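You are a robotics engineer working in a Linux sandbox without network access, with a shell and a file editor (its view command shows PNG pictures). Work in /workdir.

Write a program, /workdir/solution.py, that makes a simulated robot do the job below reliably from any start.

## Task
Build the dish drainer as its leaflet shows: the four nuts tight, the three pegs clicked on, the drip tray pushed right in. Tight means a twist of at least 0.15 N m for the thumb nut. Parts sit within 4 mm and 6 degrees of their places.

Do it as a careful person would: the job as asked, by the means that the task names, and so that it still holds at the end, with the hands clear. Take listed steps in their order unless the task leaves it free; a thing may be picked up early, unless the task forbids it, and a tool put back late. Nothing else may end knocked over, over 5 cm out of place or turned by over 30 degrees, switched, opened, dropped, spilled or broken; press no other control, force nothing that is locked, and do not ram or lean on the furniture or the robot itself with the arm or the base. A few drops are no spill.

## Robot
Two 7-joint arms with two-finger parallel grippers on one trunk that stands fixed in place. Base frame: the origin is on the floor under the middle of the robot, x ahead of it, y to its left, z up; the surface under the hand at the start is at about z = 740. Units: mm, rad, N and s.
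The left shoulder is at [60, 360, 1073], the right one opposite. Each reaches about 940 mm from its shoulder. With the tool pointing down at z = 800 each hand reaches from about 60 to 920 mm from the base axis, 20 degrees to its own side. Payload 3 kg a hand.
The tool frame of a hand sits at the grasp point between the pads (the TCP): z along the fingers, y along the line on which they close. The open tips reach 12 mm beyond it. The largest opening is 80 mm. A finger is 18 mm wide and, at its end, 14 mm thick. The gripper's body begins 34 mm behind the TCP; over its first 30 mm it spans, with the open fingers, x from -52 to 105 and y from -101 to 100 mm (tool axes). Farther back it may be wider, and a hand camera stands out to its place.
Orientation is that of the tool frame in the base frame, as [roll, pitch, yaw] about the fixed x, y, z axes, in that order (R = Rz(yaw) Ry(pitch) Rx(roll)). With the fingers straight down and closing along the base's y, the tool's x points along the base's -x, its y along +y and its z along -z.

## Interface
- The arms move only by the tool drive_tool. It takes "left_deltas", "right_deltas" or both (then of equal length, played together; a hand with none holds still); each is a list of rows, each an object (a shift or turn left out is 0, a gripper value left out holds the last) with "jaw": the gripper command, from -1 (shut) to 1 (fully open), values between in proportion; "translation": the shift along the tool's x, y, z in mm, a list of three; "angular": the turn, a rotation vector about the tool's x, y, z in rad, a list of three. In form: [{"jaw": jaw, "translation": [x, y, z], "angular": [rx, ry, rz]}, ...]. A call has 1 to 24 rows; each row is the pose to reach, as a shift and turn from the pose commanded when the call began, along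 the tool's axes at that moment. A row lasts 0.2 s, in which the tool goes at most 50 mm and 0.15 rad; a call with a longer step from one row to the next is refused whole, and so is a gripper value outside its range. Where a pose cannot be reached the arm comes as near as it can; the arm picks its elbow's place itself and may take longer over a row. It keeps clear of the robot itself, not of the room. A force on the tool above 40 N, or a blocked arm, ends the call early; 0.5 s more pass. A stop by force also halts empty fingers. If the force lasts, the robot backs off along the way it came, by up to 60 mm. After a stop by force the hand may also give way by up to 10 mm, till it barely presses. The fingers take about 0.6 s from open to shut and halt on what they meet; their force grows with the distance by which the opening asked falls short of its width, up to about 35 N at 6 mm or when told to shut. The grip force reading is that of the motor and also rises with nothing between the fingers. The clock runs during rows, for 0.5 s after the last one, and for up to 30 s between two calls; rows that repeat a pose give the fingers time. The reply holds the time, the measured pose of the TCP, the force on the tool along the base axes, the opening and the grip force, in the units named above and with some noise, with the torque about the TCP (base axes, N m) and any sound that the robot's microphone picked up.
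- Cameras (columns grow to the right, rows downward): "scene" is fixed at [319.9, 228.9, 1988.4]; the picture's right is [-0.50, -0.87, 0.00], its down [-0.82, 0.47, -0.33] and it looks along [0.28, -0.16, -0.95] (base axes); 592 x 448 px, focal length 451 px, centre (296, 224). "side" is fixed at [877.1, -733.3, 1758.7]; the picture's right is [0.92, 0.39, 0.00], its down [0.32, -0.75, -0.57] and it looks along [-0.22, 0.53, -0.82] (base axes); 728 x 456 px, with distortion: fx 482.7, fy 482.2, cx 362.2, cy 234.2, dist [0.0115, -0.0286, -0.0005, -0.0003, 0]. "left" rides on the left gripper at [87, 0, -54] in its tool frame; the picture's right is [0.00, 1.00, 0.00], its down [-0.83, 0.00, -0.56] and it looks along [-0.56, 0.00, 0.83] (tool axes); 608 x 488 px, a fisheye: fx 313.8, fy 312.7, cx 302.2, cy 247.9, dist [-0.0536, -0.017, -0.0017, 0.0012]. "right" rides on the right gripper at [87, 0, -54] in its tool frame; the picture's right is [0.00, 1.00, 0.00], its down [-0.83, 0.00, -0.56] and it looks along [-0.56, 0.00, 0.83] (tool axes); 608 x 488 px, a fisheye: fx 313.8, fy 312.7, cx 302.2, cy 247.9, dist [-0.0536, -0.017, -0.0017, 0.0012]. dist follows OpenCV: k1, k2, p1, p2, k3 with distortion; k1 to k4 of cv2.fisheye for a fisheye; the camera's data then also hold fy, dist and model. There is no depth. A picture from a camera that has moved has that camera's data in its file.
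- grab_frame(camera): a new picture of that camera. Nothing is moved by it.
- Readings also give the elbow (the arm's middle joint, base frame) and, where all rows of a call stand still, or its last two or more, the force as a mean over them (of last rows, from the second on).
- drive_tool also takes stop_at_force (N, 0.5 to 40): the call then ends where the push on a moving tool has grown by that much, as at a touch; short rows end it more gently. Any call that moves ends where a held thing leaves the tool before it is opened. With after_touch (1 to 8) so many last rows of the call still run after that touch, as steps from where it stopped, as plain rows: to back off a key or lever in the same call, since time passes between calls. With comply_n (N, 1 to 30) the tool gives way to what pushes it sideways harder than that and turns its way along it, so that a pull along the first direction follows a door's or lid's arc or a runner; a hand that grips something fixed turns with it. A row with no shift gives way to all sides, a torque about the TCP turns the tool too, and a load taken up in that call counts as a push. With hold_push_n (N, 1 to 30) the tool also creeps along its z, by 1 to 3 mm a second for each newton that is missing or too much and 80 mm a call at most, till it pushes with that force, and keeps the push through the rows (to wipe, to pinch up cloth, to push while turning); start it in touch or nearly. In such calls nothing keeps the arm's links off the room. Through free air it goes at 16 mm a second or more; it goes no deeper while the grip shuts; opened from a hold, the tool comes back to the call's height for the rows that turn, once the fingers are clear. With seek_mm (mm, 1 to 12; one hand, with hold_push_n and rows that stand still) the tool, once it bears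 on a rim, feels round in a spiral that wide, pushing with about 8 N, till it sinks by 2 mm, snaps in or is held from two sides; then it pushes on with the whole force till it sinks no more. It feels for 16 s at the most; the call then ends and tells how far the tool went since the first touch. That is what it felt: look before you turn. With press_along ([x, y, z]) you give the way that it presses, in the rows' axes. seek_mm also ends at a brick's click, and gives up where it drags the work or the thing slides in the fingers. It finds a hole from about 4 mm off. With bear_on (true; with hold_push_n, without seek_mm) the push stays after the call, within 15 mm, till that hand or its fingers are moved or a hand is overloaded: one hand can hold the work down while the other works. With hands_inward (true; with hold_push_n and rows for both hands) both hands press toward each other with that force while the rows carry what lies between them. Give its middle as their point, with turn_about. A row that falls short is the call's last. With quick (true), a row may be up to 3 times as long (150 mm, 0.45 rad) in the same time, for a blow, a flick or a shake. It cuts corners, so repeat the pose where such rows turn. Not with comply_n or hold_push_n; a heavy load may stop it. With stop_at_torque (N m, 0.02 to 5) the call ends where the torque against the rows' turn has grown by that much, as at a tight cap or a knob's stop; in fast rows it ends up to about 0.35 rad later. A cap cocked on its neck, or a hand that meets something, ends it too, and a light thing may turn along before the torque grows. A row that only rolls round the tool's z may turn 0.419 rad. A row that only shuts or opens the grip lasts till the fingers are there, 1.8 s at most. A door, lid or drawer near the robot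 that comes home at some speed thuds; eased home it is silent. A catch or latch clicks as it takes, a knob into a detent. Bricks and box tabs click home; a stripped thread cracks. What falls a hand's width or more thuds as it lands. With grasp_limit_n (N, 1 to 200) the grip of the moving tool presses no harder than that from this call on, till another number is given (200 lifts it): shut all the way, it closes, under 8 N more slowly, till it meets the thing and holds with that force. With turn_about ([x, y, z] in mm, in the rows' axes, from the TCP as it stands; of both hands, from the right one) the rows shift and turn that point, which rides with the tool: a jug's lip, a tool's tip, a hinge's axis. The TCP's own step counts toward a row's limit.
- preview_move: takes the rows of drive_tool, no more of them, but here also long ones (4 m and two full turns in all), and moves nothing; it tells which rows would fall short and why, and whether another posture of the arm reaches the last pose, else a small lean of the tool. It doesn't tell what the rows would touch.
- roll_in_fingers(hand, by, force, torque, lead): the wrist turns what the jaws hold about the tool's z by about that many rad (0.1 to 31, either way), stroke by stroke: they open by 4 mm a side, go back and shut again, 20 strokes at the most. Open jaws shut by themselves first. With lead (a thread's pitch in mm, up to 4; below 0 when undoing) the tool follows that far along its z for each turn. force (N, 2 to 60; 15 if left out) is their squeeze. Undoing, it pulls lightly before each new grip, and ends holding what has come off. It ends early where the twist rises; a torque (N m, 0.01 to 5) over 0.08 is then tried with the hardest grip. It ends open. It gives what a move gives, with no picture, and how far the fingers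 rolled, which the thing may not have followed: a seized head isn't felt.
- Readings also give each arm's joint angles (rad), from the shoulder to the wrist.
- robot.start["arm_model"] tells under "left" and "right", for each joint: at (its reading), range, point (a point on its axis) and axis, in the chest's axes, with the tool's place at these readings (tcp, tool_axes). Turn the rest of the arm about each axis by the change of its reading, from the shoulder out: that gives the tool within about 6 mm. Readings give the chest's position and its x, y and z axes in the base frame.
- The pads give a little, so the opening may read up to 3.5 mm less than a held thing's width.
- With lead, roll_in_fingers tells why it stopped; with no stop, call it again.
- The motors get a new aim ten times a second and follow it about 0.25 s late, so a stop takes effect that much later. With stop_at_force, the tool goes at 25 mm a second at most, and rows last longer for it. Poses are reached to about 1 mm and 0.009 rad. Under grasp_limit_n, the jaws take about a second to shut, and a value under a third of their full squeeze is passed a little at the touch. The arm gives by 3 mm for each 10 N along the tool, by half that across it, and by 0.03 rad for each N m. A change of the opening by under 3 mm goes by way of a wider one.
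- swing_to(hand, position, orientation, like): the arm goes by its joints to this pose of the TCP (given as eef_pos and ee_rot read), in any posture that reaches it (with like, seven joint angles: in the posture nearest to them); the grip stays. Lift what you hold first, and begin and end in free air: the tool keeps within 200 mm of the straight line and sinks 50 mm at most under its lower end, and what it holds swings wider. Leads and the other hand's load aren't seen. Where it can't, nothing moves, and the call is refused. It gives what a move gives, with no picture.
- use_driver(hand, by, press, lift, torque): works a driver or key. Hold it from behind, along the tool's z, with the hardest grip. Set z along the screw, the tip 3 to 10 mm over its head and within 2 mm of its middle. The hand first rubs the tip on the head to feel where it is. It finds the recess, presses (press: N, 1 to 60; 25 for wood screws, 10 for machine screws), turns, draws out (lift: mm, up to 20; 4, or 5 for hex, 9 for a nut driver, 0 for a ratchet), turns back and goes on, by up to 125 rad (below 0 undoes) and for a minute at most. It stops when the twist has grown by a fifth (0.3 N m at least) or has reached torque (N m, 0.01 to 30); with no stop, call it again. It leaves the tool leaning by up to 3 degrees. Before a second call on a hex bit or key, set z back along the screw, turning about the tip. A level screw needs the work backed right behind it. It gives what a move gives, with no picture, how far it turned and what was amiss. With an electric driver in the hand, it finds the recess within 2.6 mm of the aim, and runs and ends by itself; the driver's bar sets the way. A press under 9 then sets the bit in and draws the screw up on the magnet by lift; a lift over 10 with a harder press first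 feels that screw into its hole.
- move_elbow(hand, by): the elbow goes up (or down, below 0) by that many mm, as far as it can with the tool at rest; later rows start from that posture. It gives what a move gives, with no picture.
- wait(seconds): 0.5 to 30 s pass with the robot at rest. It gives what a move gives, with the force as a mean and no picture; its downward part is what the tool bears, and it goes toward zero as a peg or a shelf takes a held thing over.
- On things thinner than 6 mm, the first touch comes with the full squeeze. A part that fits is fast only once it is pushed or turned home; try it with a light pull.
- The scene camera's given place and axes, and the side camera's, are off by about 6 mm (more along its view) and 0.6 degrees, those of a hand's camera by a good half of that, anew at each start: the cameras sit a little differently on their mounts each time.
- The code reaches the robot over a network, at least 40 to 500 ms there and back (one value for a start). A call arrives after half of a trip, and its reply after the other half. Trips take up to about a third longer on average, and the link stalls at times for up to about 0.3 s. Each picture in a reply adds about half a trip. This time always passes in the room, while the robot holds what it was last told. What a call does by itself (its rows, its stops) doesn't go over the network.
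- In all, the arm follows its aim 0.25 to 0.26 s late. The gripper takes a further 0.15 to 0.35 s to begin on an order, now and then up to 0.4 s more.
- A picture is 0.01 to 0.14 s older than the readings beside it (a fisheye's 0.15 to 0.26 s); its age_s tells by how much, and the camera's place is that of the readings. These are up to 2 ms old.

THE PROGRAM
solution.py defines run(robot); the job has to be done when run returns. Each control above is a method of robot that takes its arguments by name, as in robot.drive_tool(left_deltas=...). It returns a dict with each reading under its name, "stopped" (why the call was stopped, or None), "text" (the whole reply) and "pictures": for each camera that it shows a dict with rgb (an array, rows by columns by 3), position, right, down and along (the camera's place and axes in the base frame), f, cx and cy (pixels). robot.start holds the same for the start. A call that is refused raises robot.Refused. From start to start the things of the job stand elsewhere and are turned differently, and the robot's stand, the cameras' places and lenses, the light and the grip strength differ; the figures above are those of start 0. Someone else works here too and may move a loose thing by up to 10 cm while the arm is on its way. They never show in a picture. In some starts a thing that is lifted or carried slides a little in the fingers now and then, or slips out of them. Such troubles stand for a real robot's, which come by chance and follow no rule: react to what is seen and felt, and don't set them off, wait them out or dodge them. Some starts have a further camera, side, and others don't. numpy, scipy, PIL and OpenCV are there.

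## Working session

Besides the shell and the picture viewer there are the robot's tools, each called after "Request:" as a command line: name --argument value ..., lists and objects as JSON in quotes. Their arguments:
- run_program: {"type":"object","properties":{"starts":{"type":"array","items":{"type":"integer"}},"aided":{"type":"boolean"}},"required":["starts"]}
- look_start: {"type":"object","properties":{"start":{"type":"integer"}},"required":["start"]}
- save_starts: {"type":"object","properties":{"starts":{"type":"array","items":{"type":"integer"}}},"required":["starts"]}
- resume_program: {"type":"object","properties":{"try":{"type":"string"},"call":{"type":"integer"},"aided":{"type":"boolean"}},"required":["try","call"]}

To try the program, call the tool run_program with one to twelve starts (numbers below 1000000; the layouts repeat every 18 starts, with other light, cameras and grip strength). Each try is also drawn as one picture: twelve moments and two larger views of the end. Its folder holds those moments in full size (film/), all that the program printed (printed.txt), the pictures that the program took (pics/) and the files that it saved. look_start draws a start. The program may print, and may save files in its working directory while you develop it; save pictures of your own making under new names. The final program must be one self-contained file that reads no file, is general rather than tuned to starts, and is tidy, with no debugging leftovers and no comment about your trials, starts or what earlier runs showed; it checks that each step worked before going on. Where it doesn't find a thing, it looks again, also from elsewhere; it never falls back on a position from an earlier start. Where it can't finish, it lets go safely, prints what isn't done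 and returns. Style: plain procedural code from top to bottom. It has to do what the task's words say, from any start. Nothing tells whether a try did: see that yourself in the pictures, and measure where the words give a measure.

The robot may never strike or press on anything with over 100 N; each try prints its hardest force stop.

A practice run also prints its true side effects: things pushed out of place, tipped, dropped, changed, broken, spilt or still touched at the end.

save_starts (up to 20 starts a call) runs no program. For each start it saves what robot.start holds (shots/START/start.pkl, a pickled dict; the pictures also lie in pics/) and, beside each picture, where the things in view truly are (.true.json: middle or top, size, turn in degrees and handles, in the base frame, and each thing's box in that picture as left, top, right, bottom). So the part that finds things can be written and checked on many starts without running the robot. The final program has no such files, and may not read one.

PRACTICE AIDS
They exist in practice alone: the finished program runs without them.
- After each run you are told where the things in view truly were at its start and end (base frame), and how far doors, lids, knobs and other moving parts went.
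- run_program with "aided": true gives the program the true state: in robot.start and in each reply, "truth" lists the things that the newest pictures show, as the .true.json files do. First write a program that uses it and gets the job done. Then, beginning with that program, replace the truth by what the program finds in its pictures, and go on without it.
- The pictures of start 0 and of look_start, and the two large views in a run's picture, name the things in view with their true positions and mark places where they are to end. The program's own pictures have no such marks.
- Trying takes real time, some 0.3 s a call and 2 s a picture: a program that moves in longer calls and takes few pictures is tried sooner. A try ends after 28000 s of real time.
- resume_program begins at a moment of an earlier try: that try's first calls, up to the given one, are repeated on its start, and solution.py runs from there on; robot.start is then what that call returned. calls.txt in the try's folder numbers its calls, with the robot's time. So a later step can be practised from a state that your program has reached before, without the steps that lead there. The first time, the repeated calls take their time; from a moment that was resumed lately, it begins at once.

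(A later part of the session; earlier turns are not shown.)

```bash
cd /workdir; ls; ls runs | tail -12; wc -l runs/030_start5*/dev.log; cat runs/030_start54/dev.log | cut -c1-220 | head -150
```

```text
mk.sh
pics
runs
shots
solution.py
src
src_v0
src_v1
src_v2
src_v3
start0
tools
view
029_start41
029_start43
029_start44
029_start46
029_start48
029_start51
030_start41
030_start44
030_start51
030_start54
030_start55
030_start56
  178 runs/030_start51/dev.log
  110 runs/030_start54/dev.log
  184 runs/030_start55/dev.log
  116 runs/030_start56/dev.log
  588 total
   0.0 #0  == survey
  99.6 #46  calibrated [649.1  47.4 740.3] y3.0 t[0. 0.] {'right': array([-2.3, -0.9,  0.7,  4.1, 10. ,  1.7]), 'left': array([-0.3, -1.1, -8.6, -3.6,  5.5, -0.9])}
  99.6 #46  found basket ['[868.3 390.1 747.9] y-91.6 t[-0.  -0.2]']
  99.6 #46  found tray ['[583.5 368.8 748. ] y-111.1 t[0.1 0.1]']
  99.6 #46  found cup ['[ 636.  -512.1  744.4] y95.3 t[  1.2 -11.7]']
 312.6 #99  found post ['[ 919.2 -385.6  748.3] y1.6 t[0.  0.1]', '[ 920.  -295.6  748.3] y0.5 t[-0.3  0.2]', '[ 839.3 -385.5  748.3] y-1.2 t[-0.   0.1]', '[ 839.4 -295.8  748.3] y0.6 t[-0.   0.3]']
 312.6 #99  found peg ['[ 596.1 -247.4  748.3] y0.0 t[0. 0.]', '[ 610.2 -368.6  748.3] y0.0 t[0. 0.]', '[ 639.5 -430.7  748.3] y0.0 t[0. 0.]']
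 312.6 #99  found nut ['[ 559.3 -395.5  748.3] y0.0 t[0. 0.]', '[ 612.6 -152.4  740.3] y0.0 t[0. 0.]', '[ 489.4 -345.6  740.3] y0.0 t[0. 0.]', '[ 549.9 -566.8  740.3] y0.0 t[0. 0.]']
 312.6 #99  == place_frame
 312.6 #99  site [695.  -14.  740.3] y-81.0 t[0. 0.] ['nut']
 312.6 #99  set aside nut
 365.1 #110    located nut [ 612.7 -152.2  740.3] y0.0 t[0. 0.] 0.98 ERR [ 0.7 -0.2  0.7] y2 tilt 0
 379.0 #116    closed right nut cost 0.8 pitch 0 w 24.9 path 0
 381.9 #118    regard [-0.  -0.1 -0.1] r[ 0. -0.  0.] 1.00 ERR [ 0.1 -0.1  0.3] y2 tilt 1
 395.4 #125    lowered [-1.  -0.2 -0.1] y0.1 t[-0.3 -0.1] [ 0.1  0.3 -0.4] True
 410.7 #133  located frame [648.9  47.5 740.1] y3.1 t[-0.   0.1] 0.98 ERR [ 0.4 -0.9  0.1] y0 tilt 0
 433.1 #143  closed right frame cost 0.1 pitch 12 w 3.7 path 0
 438.8 #145  regard [-0.4 -1.7  0.6] r[-10.6   0.   -0.1] 0.94 ERR [ 1.  -0.9  0.2] y-0 tilt 11
 468.4 #157  located frame [696.4 -15.5 740.1] y-81.2 t[-0.1  0. ] 0.98 ERR [ 0.7 -0.6  0.2] y-0 tilt 0
 468.4 #157  == fit_tray
 492.7 #169  located tray [583.4 368.4 748. ] y-111.1 t[0.3 0.1] 0.99 ERR [ 0.6 -0.8  0.1] y-0 tilt 0
 511.9 #180  closed left tray cost 0.0 pitch 0 w 2.6 path 0
 514.8 #182  regard [-0.  -0.5  0. ] r[-0.8 -0.   0.3] 0.91 ERR [ 0.7 -0.1  1.9] y-0 tilt 2
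 530.8 #188  lowered [-0.   0.   0.4] y-0.1 t[-0.3 -0.1] [0.6 0.9 0.1] True
 545.1 #196  located tray [498.7 -46.3 740.3] y-81.0 t[ 0.3 -0.2] 0.85 ERR [1.  0.2 0.3] y0 tilt 0
 545.1 #196  drainer [0.2 0.6 0. ] y-0.0 t[0. 0.] 2
 558.4 #202  closed left tray cost 0.0 pitch 0 w 2.8 path 0
 601.6 #219  pushed True left [0.  0.2 0. ] y-0.0 t[0. 0.]
 613.6 #225  drainer [-0.  -0.2  0. ] y0.0 t[0. 0.] 2
 613.6 #225  on seat tray [-0.1  2.9  0. ] y0.4 t[0. 0.] ERR [2.8 0.4 0.3] y0 tilt 0
 613.6 #225  == mount cup
 636.4 #235  located cup [ 637.2 -513.9  744.3] y95.4 t[  0.7 -11.1] 0.97 ERR [ 0.8 -1.5 -0.6] y-1 tilt 11
 653.3 #237  PRINT Setback: the cup is no longer where it was seen.
 653.3 #237  RECOVER
 664.8 #243  FIND AGAIN cup
 677.4 #249  found cup ['[ 649.4 -583.3  740.5] y68.8 t[-0.3 -0.5]']
 687.3 #254  located cup [ 649.2 -582.9  740.5] y68.2 t[-0.2 -0.3] 1.00 ERR [ 0.  -0.2  0.5] y0 tilt 0
 714.7 #261  closed right cup cost 6.5 pitch 0 w 2.8 path 0
 718.9 #263  regard [-0.  -0.2 -0. ] r[ 1.3 -0.4 -0.2] 0.99 ERR [ 0.9 -0.8  0.1] y0 tilt 1
 731.1 #269  regard [ 0.1  0.1 -0. ] r[ 0.  -0.1 -0.2] 0.93 ERR [ 0.7 -0.3 -0.3] y0 tilt 0
 731.1 #269  drainer [-0.7  0.2 -0. ] y-0.1 t[0. 0.] 1
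 741.9 #273  lowered [-0.6  0.8  0.4] y0.1 t[0.2 0.1] [-0.4  0.6 -1.2] True
 756.7 #282  drainer [ 0.7 -0.8  0. ] y0.1 t[0. 0.] 2
 756.7 #282  on seat cup [-0.7  0.8 -0.2] y-0.2 t[0. 0.] ERR [ 0.1 -0.2 -0.4] y1 tilt 0
 756.7 #282  == mount post
 772.0 #288  located post [ 839.4 -385.5  748.3] y-0.2 t[-0.1  0.1] 0.91 ERR [ 0.2 -0.3  0.8] y-0 tilt 0
 783.5 #293  closed right post cost 1.2 pitch 0 w 12.0 path 3
 787.3 #295  regard [-0.  -0.1  0. ] r[-0.1 -0.2 -0. ] 1.00 ERR [ 0.3 -1.1  0.1] y0 tilt 0
 795.7 #298  regard [ 0.1 -0.   0.1] r[ 0.1  0.  -0. ] 0.96 ERR [-0.3 -0.  -0.3] y-0 tilt 1
 795.7 #298  drainer [ 0.2 -0.4  0. ] y-0.0 t[0. 0.] 1
 806.9 #303  lowered [ 1.5 -0.3 -0.1] y0.2 t[-0.2  0.1] [-0.1 -0.4  0.3] True
 819.1 #310  drainer [-0.1  0.5  0. ] y-0.0 t[0. 0.] 2
 819.1 #310  on seat post [-0.1  0.2  0. ] y178.1 t[0. 0.] ERR [ 0.7 -0.9  0.8] y-2 tilt 0
 819.1 #310  == mount post
 829.5 #315  located post [ 839.5 -295.4  748.3] y-0.2 t[-0.1  0. ] 0.86 ERR [ 0.4 -0.3  0.8] y-0 tilt 0
 846.0 #324  closed right post cost 0.5 pitch 15 w 11.5 path 1
 849.8 #326  regard [-0.1 -0.1 -0.2] r[ 0.3 -0.2  0. ] 0.97 ERR [ 0.5 -1.   0.5] y-0 tilt 1
 867.3 #331  TEST DROP post [519.2  17.8 744.3] y-81.3 t[  3.7 -24.7] [519.2  16.8 742.3] y-81.3 t[  3.8 -24.7]
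 872.8 #334  PRINT Setback: TEST the post slipped.
 872.8 #334  RECOVER
 874.8 #335  FIND AGAIN post
1206.2 #434  PRINT Setback: a post is nowhere to be seen.
1206.2 #434  RECOVER
1234.3 #435  FIND AGAIN post
1541.2 #528  PRINT Setback: a post is nowhere to be seen.
1541.2 #528  RECOVER
1557.1 #529  FIND AGAIN post
1814.7 #611  PRINT Setback: a post is nowhere to be seen.
1814.7 #611  RECOVER
1833.2 #612  FIND AGAIN post
1850.1 #619  found post ['[521.   13.  744.7] y-82.5 t[  8.4 -81.6]']
1867.8 #624  located post [521.2  13.7 746.3] y-82.6 t[  8.5 -81.5] 0.90 ERR [ 0.6 -0.9  0.4] y-2 tilt 90
1895.5 #635  located post [ 919.4 -385.   748.3] y-0.2 t[-0. -0.] 0.95 ERR [0.4 0.  0.8] y-0 tilt 0
1914.2 #643  closed right post cost 1.5 pitch 40 w 11.7 path 2
1917.9 #645  regard [-0.  -0.2 -0. ] r[ 0.2 -0.2  0.1] 0.90 ERR [ 0.4 -0.6  0.8] y-0 tilt 0
1930.2 #649  regard [-0.1  0.1 -0.2] r[-0.1  0.1 -0.1] 0.86 ERR [ 0.1 -0.7  0.4] y-0 tilt 0
1930.2 #649  drainer [-0.1  0.3  0. ] y0.1 t[0. 0.] 1
1942.5 #655  lowered [-0.3 -0.5 -0.2] y0.3 t[0.2 0.4] [-1.5  1.4  0.1] True
1957.4 #662  drainer [-0.3 -0.3  0. ] y-0.0 t[0. 0.] 2
1957.4 #662  on seat post [-0.2 -0.3 -0.1] y1.8 t[0. 0.] ERR [-0.3 -0.8  0.7] y2 tilt 0
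1957.4 #662  == mount post
1967.0 #666  located post [520.9  14.  744.7] y-82.2 t[  8.6 -81.4] 0.95 ERR [ 0.4 -0.6 -0.8] y-1 tilt 90
1988.5 #674  located post [ 919.6 -295.5  748.3] y-0.2 t[0.2 0.1] 0.92 ERR [ 0.9 -0.3  0.8] y-0 tilt 0
1998.2 #679  closed right post cost 0.8 pitch 28 w 11.7 path 1
2001.9 #681  regard [-0.3 -0.2 -0.6] r[ 0.3 -0.1  0. ] 0.93 ERR [ 0.2 -0.9  0.5] y0 tilt 0
2005.7 #683  regard [-0.  0. -0.] r[-0.1  0.  -0. ] 1.00 ERR [ 0.4 -0.2  1.2] y-0 tilt 0
2005.7 #683  drainer [0.2 0.  0. ] y-0.1 t[0. 0.] 1
2018.2 #689  lowered [ 0.2 -1.1  0.6] y0.1 t[ 0.1 -0.2] [ 0.8 -0.3  1.4] True
2036.8 #699  drainer [ 0.1 -0.2  0. ] y0.2 t[0. 0.] 2
2036.8 #699  on seat post [-0.   0.3 -0.2] y-90.7 t[0. 0.] ERR [ 0.  -0.9  0.6] y-1 tilt 0
2036.8 #699  == mount post
2048.1 #704  located post [519.8  13.1 747.4] y-79.5 t[  8.8 -81.2] 0.83 ERR [-0.5 -1.4  1.1] y1 tilt 90
2048.1 #704  PRINT Setback: the post is out of reach.
2048.1 #704  RECOVER
2060.6 #710  located post [520.5  13.4 745.2] y-80.0 t[  8.6 -81.4] 0.93 ERR [-0.  -1.1 -0.3] y1 tilt 90
2060.6 #710  PRINT Setback: the post is out of reach.
2060.6 #710  RECOVER
2072.6 #715  located post [521.2  13.9 744.4] y-82.2 t[  8.5 -81.5] 0.95 ERR [ 0.6 -0.7 -1.2] y-1 tilt 90
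2072.6 #715  PRINT Setback: the post is out of reach.
2072.6 #715  RECOVER
2085.7 #721  located post [521.   14.2 744.8] y-82.3 t[  8.5 -81.5] 0.96 ERR [ 0.4 -0.4 -0.5] y-1 tilt 90
2085.7 #721  PRINT Setback: the post is out of reach.
2085.7 #721  RECOVER
2099.4 #727  located post [521.1  14.2 744.8] y-83.1 t[  8.4 -81.6] 0.91 ERR [ 0.2 -0.4 -0.4] y-2 tilt 90
2099.4 #727  PRINT Setback: the post is out of reach.
2099.4 #727  RECOVER
2113.1 #733  located post [521.   14.1 744.6] y-83.5 t[  8.4 -81.6] 0.91 ERR [ 0.2 -0.5 -0.5] y-3 tilt 90
2113.1 #733  PRINT Setback: the post is out of reach.
2113.1 #733  PRINT Not done: basket, post, peg, peg, peg, nut, nut, nut, nut
2113.1 #733  RECOVER
```

```bash
cd /workdir; cat src/e_find.py
```

```text
# ---------------------------------------------------------------- finding parts anywhere on the table

SLICES = {'frame': [FRAME_RIM], 'basket': [BASKET_RIM], 'tray': [12], 'cup': [15, 55, 95], 'peg': [12], 'nut': [10],
          'post': range(45, 146, 20), 'lying post': [11]}
DISTANCE = {'frame': 270, 'basket': 260, 'tray': 250, 'cup': 200, 'post': 190, 'peg': 160, 'nut': 140}
LOOKOUTS = [(400, 400, 0, -15), (680, 420, -60, -10), (580, 130, 75, -12), (380, 100, -10, 0)]  # x, y, yaw, pitch
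FLOORS = {'frame': FRAME_RIM - 28.5, 'basket': BASKET_RIM - 28.5, 'tray': 4}  # where a dropped part may come to lie
SURE = 0.58  # the share of its outline by which a part counts as seen
SURE_OF_POST = 0.75, 0.68  # from afar and from near by; a post has no colour of its own, so more must be seen of it


def blurred(image, mm):
    return cv2.GaussianBlur(np.asarray(image, np.float32), (0, 0), mm / CELL)


def area(*outlines):
    """A map of the convex hulls of these sets of points."""
    mask = np.zeros(GRID.shape[:2], np.uint8)
    for points in outlines:
        cells = np.round((points[:, :2] - GRID[0, 0]) / CELL).astype(np.int32)
        cv2.fillConvexPoly(mask, cv2.convexHull(cells[:, ::-1].copy()), 1)
    return mask > 0


def distance_from(mask):
    return np.minimum(cv2.distanceTransform((~mask).astype(np.uint8), cv2.DIST_L2, 5), 1e4) * CELL


def footprints(things):
    return area(*[points_of([thing]) for thing in things])


def known():
    return [thing for thing in others(S['load']) if thing['kind'] != 'holder' and not thing.get('lost')]


def floors():
    """A map of the height of the floors of the frame, the basket and the tray; 0 elsewhere."""
    heights = np.zeros(GRID.shape[:2])
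    for thing in known():
        if thing['kind'] in FLOORS:
            corners = apply(raised(thing['pose'], FLOORS[thing['kind']]), block(-122, 122, -80, 80, 0, 0))
            heights = np.maximum(heights, area(corners) * corners[:, 2].mean())
    return heights


def taken():
    """A map of the places where a part is known to be, but for those floors that are being searched."""
    return footprints(known()) & (S['floors'] == 0) | footprints([thing for thing in known() if thing['kind'] not in FLOORS])


def from_above(pic, image, height, aside=0.0):
    """What an image shows at this height (and so far aside), as a map of the table, and how well it sees each cell."""
    out = GRID[::3, ::3] - eye(pic)[0][:2]
    across = out[..., ::-1] * [1, -1] / (np.linalg.norm(out, axis=2, keepdims=True) + 1e-6)
    points = np.dstack([GRID[::3, ::3] + aside * across, np.full(out.shape[:2], height)])
    coarse = np.dstack([project(pic, points), np.sum((points - eye(pic)[0]) ** 2, 2)]).astype(np.float32)
    fine = cv2.warpAffine(coarse, np.eye(2, 3) * 3, GRID.shape[1::-1], borderMode=cv2.BORDER_REPLICATE)
    return sample(image, fine[..., :2]), (sample(pic['free'], fine[..., :2]) > 250) * np.minimum(1e5 / fine[..., 2], 1.5)


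def upright_edges(pic):
    """An image of the edges that point at the spot under the camera."""
    out = np.dstack(np.indices(pic['free'].shape)[::-1]) - project(pic, eye(pic)[0] - [0, 0, 100])
    out /= np.linalg.norm(out, axis=2, keepdims=True) + 1e-6
    down, right = np.gradient(cv2.GaussianBlur(pic['any'], (0, 0), 0.7), axis=(0, 1))
    across = np.linalg.norm(right * out[..., 1:] - down * out[..., :1], axis=2)
    along = np.linalg.norm(right * out[..., :1] + down * out[..., 1:], axis=2)
    return cv2.dilate(np.clip((across - 3 * along) / 0.025, 0, 1).astype(np.float32), np.ones((3, 3)))


def evidence(pic, kind):
    """A map of how much a picture speaks for such a part, and the weight of each cell."""
    heights = [np.maximum(S['table'] + BOARD / 2, S['floors'][::3, ::3]) + z for z in SLICES[kind]]
    if kind == 'post':
        image = upright_edges(pic)
        shown, weight = np.moveaxis([[from_above(pic, image, z, aside) for z in heights] for aside in (-7.2, 7.2)], 2, 0)
        return ((shown * weight).sum(1) / (weight.sum(1) + 1e-6)).min(0) - 0.3, weight.mean((0, 1))
    image = pic['blue'] if kind == 'tray' else np.clip(1 - pic['dark'], 0.6, 1.3) if kind == 'lying post' else pic[COLOUR[kind][0]]
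    shown, weight = np.moveaxis([from_above(pic, image, z) for z in heights], 1, 0)
    if kind == 'tray':
        shown = np.clip(shown - S['neutral'][pic['hand']], -0.02, 0.12)
    if kind in ('cup', 'peg'):
        shown = np.log(np.clip(shown, 0.02, 0.2) / 0.02)
    return shown.mean(0), weight.min(0)


def likeness(pics, kind):
    """For each cell of the map, how much it looks like the place of such a part, and at which yaw."""
    shown, weight = np.moveaxis([evidence(pic, kind) for pic in pics], 1, 0)
    image = np.float32((shown * weight).sum(0) / (weight.sum(0) + (1 if kind == 'post' else 0.01)))
    if kind in ('post', 'cup'):
        return image if kind == 'post' else blurred(image, 25), np.zeros(image.shape)
    size = int(np.abs(cloud(kind)[:, :2]).max() / CELL * 1.2) + 16
    scores, yaws = [], np.arange(0, 360, 4 if SYMMETRY[kind] == 1 else 360)
    for yaw in yaws:
        shape = np.zeros((2 * size + 1,) * 2, np.uint8)
        for piece in SHAPES[kind]:
            if piece[:, 2].min() <= SLICES[kind][0] <= piece[:, 2].max():
                corners = (apply(turn(z=yaw), piece)[:, 1::-1] / CELL + size) * 16
                cv2.fillConvexPoly(shape, cv2.convexHull(corners.astype(np.int32)), 1, cv2.LINE_8, 4)
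        kernel = blurred(shape, 2.5) - blurred(shape, 10)
        scores.append(cv2.filter2D(image, -1, kernel / np.abs(kernel).sum()))
    return np.max(scores, 0), yaws[np.argmax(scores, 0)]


def candidates(pics, kind, region):
    """The places that look like such a part and hold no known thing, the likeliest first.  The region is a map of weights."""
    score, yaw = likeness(pics, kind)
    feet = np.min([np.linalg.norm(GRID - shoulder(hand)[:2], axis=2) for hand in SIDE], 0) < ARM_FOOT + 70
    score = np.where((region > 0) & ~feet, score * region, -np.inf)
    while score.max() > -np.inf:
        score[distance_from(taken()) < 8] = -np.inf
        cell = np.unravel_index(score.argmax(), score.shape)
        yield shift(*GRID[cell], max(ground(GRID[cell]), S['floors'][cell])) @ turn(z=yaw[cell])
        score[np.linalg.norm(GRID - GRID[cell], axis=2) < (22 if kind in ('post', 'peg', 'nut') else 50)] = -np.inf


def guesses(pics, kind, region):
    """The candidates for a part; for a post that has been lost, in turn with those for one that has fallen over."""
    lying = candidates(pics, 'lying post', region) if kind == 'post' and loose('holder') else iter(())
    for guess in candidates(pics, kind, region):
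        yield guess
        for T in islice(lying, 1):
            yield T @ FALLEN


def rests(kind, guess):
    """Ways in which a part may rest about where the guess has it, in groups, the likeliest first."""
    centre = apply(guess, MIDDLE[kind])
    upright = shift(*centre[:2], max(ground(centre), points_of([{'kind': kind, 'pose': guess}])[:, 2].min()))
    yield [guess]
    yield [upright @ turn(z=yaw) for yaw in range(0, 360 // SYMMETRY[kind], 30)]
    half = MIDDLE[kind][2]
    for tilt, height in [(90, np.abs(cloud(kind)[:, 0]).max())] + [(30, 13), (180, half)] * (kind == 'nut'):
        yield [raised(upright, height) @ turn(z=yaw) @ turn(y=tilt) @ shift(z=-half) for yaw in range(0, 360, 30 if tilt < 180 else 360)]


def flat_pose_near(pics, kind, guess):
    """The pose of a flat part, on the table or a board and either way round."""
    poses = [fit(pics, kind, T, ON_TABLE, (12, 7, 4, 3)) for T in (guess, on_table(guess), raised(on_table(guess), BOARD))]
    for flips in ((0,), (0, 180)):
        poses = [fit(pics, kind, T @ turn(z=flip), ANY_WAY, (4, 3, 2), stiffness=2) for T in poses for flip in flips]
        poses = [max(poses, key=lambda T: agreement(pics, kind, T, 2))]
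    return poses[0], agreement(pics, kind, poses[0])


def pose_near(pics, kind, guess, enough=0.85):
    """The pose near the guess that fits the pictures best, and the share of its outline that they show."""
    if SYMMETRY[kind] == 1:
        return flat_pose_near(pics, kind, guess)
    if kind == 'post' and lean(guess) > 60:
        T, share = flat_pose_near(pics, 'lying post', min(guess @ spins(kind) @ inv(FALLEN), key=lean))
        return T @ FALLEN, share
    best = (0.0, guess)
    for group in rests(kind, guess):
        for T in group:
            T = fit(pics, kind, fit(pics, kind, T, (0, 1, 2), (12, 7)), ANY_WAY, (8, 5, 3, 2, 2))
            doubt = 0.14 * (lean(T) > 3.5) if kind == 'post' else 0.04 * (lean(T) > 45)
            best = max(best, (agreement(pics, kind, T) - doubt, T), key=lambda item: item[0])
        if best[0] > enough:
            break
    return grounded(pics, kind, best[1]), best[0]


def grounded(pics, kind, T):
    """Refines a pose by the knowledge that a part so near the table or a board rests on it."""
    upright = kind in ('nut', 'peg') and lean(T) < 6
    if upright:
        T = fit(pics, kind, shift(*spot(T)), (0, 1, 2))
    levels = S['table'] + np.array([BOARD] if kind == 'post' and lean(T) < 45 else [0, BOARD])
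    for _ in range(2):
        rise = min(levels - apply(T, np.vstack(SHAPES[kind]))[:, 2].min(), key=abs)
        if abs(rise) < 6:
            T = fit(pics, kind, raised(T, rise), (0, 1) if upright else (0, 1, 3, 4, 5))
    return T


def stands_free(thing):
    """Whether a part rests on the table, a board or a floor, and in no known thing's place."""
    height = points_of([thing])[:, 2].min() - max(S['table'], on_map('floors', middle(thing)))
    return -6 < height < BOARD + 6 and not taken()[area(middle(thing)[None])].any()


def showing(pics, point):
    """The nearest of the pictures that show a point."""
    near = sorted((pic for pic in pics if shows(pic, point)), key=lambda pic: np.linalg.norm(eye(pic)[0] - point))
    return [pic for pic in near[:5] if np.linalg.norm(eye(pic)[0] - point) < 520]


def search(kind, number, pics, region):
    """Finds so many more parts of a kind in a region, with a closer look where the pictures leave a doubt."""
    found, visited, doubts = [], [], []
    for _ in range(number + 4):
        if doubts:
            visited.append(doubts[0])
            pics += views(apply(doubts[0], MIDDLE[kind]), 260, pitches=(0, 12))
        doubts = []
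        for guess in guesses(pics, kind, region):
            thing = {'kind': kind, 'pose': guess}
            near = unhidden(showing(pics, middle(thing)), thing)
            rays = np.array([unit(eye(pic)[0] - middle(thing)) for pic in near]).reshape(-1, 3)
            seen_closely = any(apart(guess, T)[0] < 30 for T in visited)
            if (rays @ rays.T).min(initial=1) < (0.97 if seen_closely else 0.88):
                thing['pose'], share = pose_near(near, kind, guess, 0.7)
                if share > (0.8 if doubts else SURE_OF_POST[seen_closely] if kind == 'post' else SURE) and stands_free(thing):
                    S['things'].append(thing)
                    found.append(thing)
                    if len(found) == number:
                        return found
                    continue
            if not seen_closely:
                doubts.append(guess)
            if len(doubts) == 6:
                break
    raise Trouble('a %s is nowhere to be seen' % kind)


def look_round():
    """Pictures of the whole table, from both hands."""
    pics = []
    for hand, side in SIDE.items():
        for x, y, yaw, pitch in LOOKOUTS:
            T = pointing(side * yaw, pitch)
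            travel(hand, placed(T, [x, side * y, 1080] - apply(T, CAMERA)), 80)
            pics.append(picture(hand))
    return pics


def calibrate(pics):
    """Finds the frame, and from it how the hand cameras really sit on their mounts."""
    thick = [k for k, piece in enumerate(SHAPES['frame']) if len(piece) > 16 or piece[:, 2].min() > FRAME_RIM - 3]
    T = next(candidates(pics, 'frame', np.ones(GRID.shape[:2], bool)))
    T = fit(showing(pics, spot(T)), 'frame', T, ON_TABLE, (12, 8), thick)
    for hand in ('left', 'right'):
        pics += views(apply(T, [20, 0, 40]), DISTANCE['frame'], pitches=(25, 0, -25), hand=hand)
    near = [pic for pic in pics if shows(pic, apply(T, MIDDLE['frame']))]
    T = fit(near, 'frame', T, LEVEL, (12, 8, 6), thick, tuple(SIDE))
    T = fit(near, 'frame', T, LEVEL, (4, 3, 2, 2), None, tuple(SIDE))
    for hand in SIDE:
        if sum(agreement([pic], 'frame', T) > 0.8 for pic in near if pic['hand'] == hand) < 3:
            raise Trouble('the frame is not seen well enough')
    S.update(calibrated=True, table=T[2, 3], frame={'kind': 'frame', 'pose': T})
    S['things'].append(S['frame'])


def map_table(pics):
    """Maps the boards on which the parts are laid out, the table between them, and the free room over it."""
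    S['neutral'] = {hand: np.median(np.concatenate([pic['blue'][pic['free'] > 0] for pic in pics if pic['hand'] == hand]))
                    for hand in SIDE}
    shown, weight = np.moveaxis([from_above(pic, np.float32(pic['blue'] < S['neutral'][pic['hand']] - 0.22), S['table'] + BOARD)
                                 for pic in pics], 1, 0)
    tan = np.uint8((shown * weight).sum(0) > 0.45 * weight.sum(0))
    count, labels = cv2.connectedComponents(cv2.morphologyEx(tan, cv2.MORPH_OPEN, np.ones((7, 7), np.uint8)))
    boards = []
    for centre, size, yaw in (cv2.minAreaRect(np.float32(GRID[labels == k])) for k in range(1, count)):
        if min(size) > 200:
            kind = 'narrow board' if min(size) < 310 else 'wide board'
            T = shift(*centre, S['table']) @ turn(z=yaw + 90 * (size[0] > size[1]))
            boards.append(apply(fit(pics, kind, T, ON_TABLE, (16, 12, 8, 5, 3)), SHAPES[kind][0])[:, :2])
    table = area(np.vstack(boards + [points_of([S['frame']])[:, :2]] * (len(boards) < 2)))
    room = (distance_from(table) < 45) | footprints([S['frame']]) | (np.abs(GRID) < PARKED[:2] + 110).all(2)
    S['off_boards'] = distance_from(area(*boards)) - distance_from(~area(*boards))
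    S['off_table'] = distance_from(table) - distance_from(~table)
    S['off_room'] = distance_from(np.maximum.accumulate(room[::-1])[::-1])


def whole_table():
    return np.interp(S['off_table'], [0, 200], [1, 0.5], right=0)


def survey():
    """Finds every part, keeping high up until the tall ones are known."""
    S.update(things=[], lowest=S['table'] + 210, calibrated=False, mount={hand: np.zeros(6) for hand in SIDE},
             off_boards=np.full(GRID.shape[:2], 99.0), off_room=np.zeros(GRID.shape[:2]), floors=np.zeros(GRID.shape[:2]))
    start = S['robot'].start
    S['camera'] = {hand: inv(tool(hand, start)) @ camera_pose(start['pictures'][hand]) for hand in SIDE}
    pics = look_round()
    calibrate(pics)
    map_table(pics)
    for kind in ('basket', 'tray', 'cup', 'post', 'peg', 'nut'):
        search(kind, NUMBER[kind], pics, whole_table())
    note_holders()
    S['lowest'] = S['table']


def note_holders():
    """Notes the square holders in which the posts stand.  They are turned like the rows that they form."""
    feet = np.array([complex(*spot(post['pose'])[:2]) for post in loose('post')])
    spans = feet[:, None] - feet
    rows = np.sum(spans[np.abs(spans) < 1.25 * np.abs(spans[spans != 0]).min()] ** 4)
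    S['things'] += [{'kind': 'holder', 'pose': shift(*spot(post['pose'])) @ turn(z=np.angle(rows, deg=True) / 4)} for post in loose('post')]


def squared(pics, T):
    """A post that stands in its holder is turned like that, which its own outline tells less well."""
    for holder in loose('holder'):
        if lean(T) < 3 and apart(T, holder['pose'])[0] < 6 and abs(wrap(heading(T) - heading(holder['pose']), 90)) < 16:
            return fit(pics, 'post', T @ turn(z=wrap(heading(holder['pose']) - heading(T), 90)), (0, 1, 3, 4))
    return T


def on_table(T):
    """The pose of a flat part, without the small errors that lift or tilt it."""
    return shift(*spot(T)[:2], S['table']) @ turn(z=heading(T))


def loose(*kinds):
    return [thing for thing in S['things'] if thing['kind'] in kinds and 'seat' not in thing]


def mounted(*kinds):
    return [thing for thing in S['things'] if 'seat' in thing and (thing['kind'] in kinds or not kinds)]


def find_again(thing):
    """Searches for a part that is not where it was: first round that place, then all over the table."""
    last = middle(thing)
    thing['lost'] = True
    S.update(lowest=S['table'] + 235, floors=floors() * (thing['kind'] not in FLOORS))
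    try:
        pics = views(np.append(last[:2], S['table'] + 20), 300, pitches=(0, 0, 0))
        try:
            found = search(thing['kind'], 1, pics, np.linalg.norm(GRID - last[:2], axis=2) < 220)
        except Trouble:
            found = search(thing['kind'], 1, pics + look_round(), whole_table())
        thing['pose'] = found[0]['pose']
        thing['lost'] = False
        S['things'] = others(*found)
    finally:
        S.update(lowest=S['table'], floors=np.zeros(GRID.shape[:2]))


def locate(thing):
    """Looks closely at a part from two sides, or from more if in doubt, and notes its pose.  Gives the pictures."""
    kind = thing['kind']
    for _ in range(3):
        if thing.get('lost'):
            find_again(thing)
        pics = unhidden(views(middle(thing), DISTANCE[kind], thing), thing)
        T, share = pose_near(pics, kind, thing['pose'])
        if 0.4 < share < 0.8:
            pics = unhidden(views(middle(thing), DISTANCE[kind], thing, earlier=pics), thing)
            T, share = pose_near(pics, kind, thing['pose'])
        if share > SURE:
            thing['pose'] = squared(pics, T) if kind == 'post' else T
            return pics
        thing['lost'] = True
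    raise Trouble('the %s is not seen well enough' % kind)


def follow_drainer(pics):
    """Corrects the pose of the frame and of all that is on it.  Tells whether the pictures show it there."""
    top = (mounted('basket') or [S['frame']])[0]
    pics = unhidden(pics, top)
    T = fit(pics, top['kind'], top['pose'], ON_TABLE, (5, 3, 2, 2), stiffness=0.5)
    if agreement(pics, top['kind'], T, least=400) < SURE:
        return False
    change = T @ inv(top['pose'])
    for thing in [S['frame']] + mounted():
        thing['pose'] = change @ thing['pose']
    return True


def locate_drainer():
    """Looks at the frame with all that is on it, and searches for it if it has been moved."""
    frame = S['frame']
    for _ in range(3):
        pics = views(apply(frame['pose'], [20, 0, 110 if mounted('basket') else 40]), DISTANCE['frame'], frame)
        seen, before = follow_drainer(pics), frame['pose']
        for thing in [frame] + mounted():
            thing['lost'] = not seen
        if seen:
            return pics
        if S['load']:
            break
        find_again(frame)
        frame['pose'] = on_table(frame['pose'])
        for thing in mounted():
            thing.update(pose=frame['pose'] @ inv(before) @ thing['pose'], lost=False)
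    raise Trouble('the frame is not seen well enough')
```

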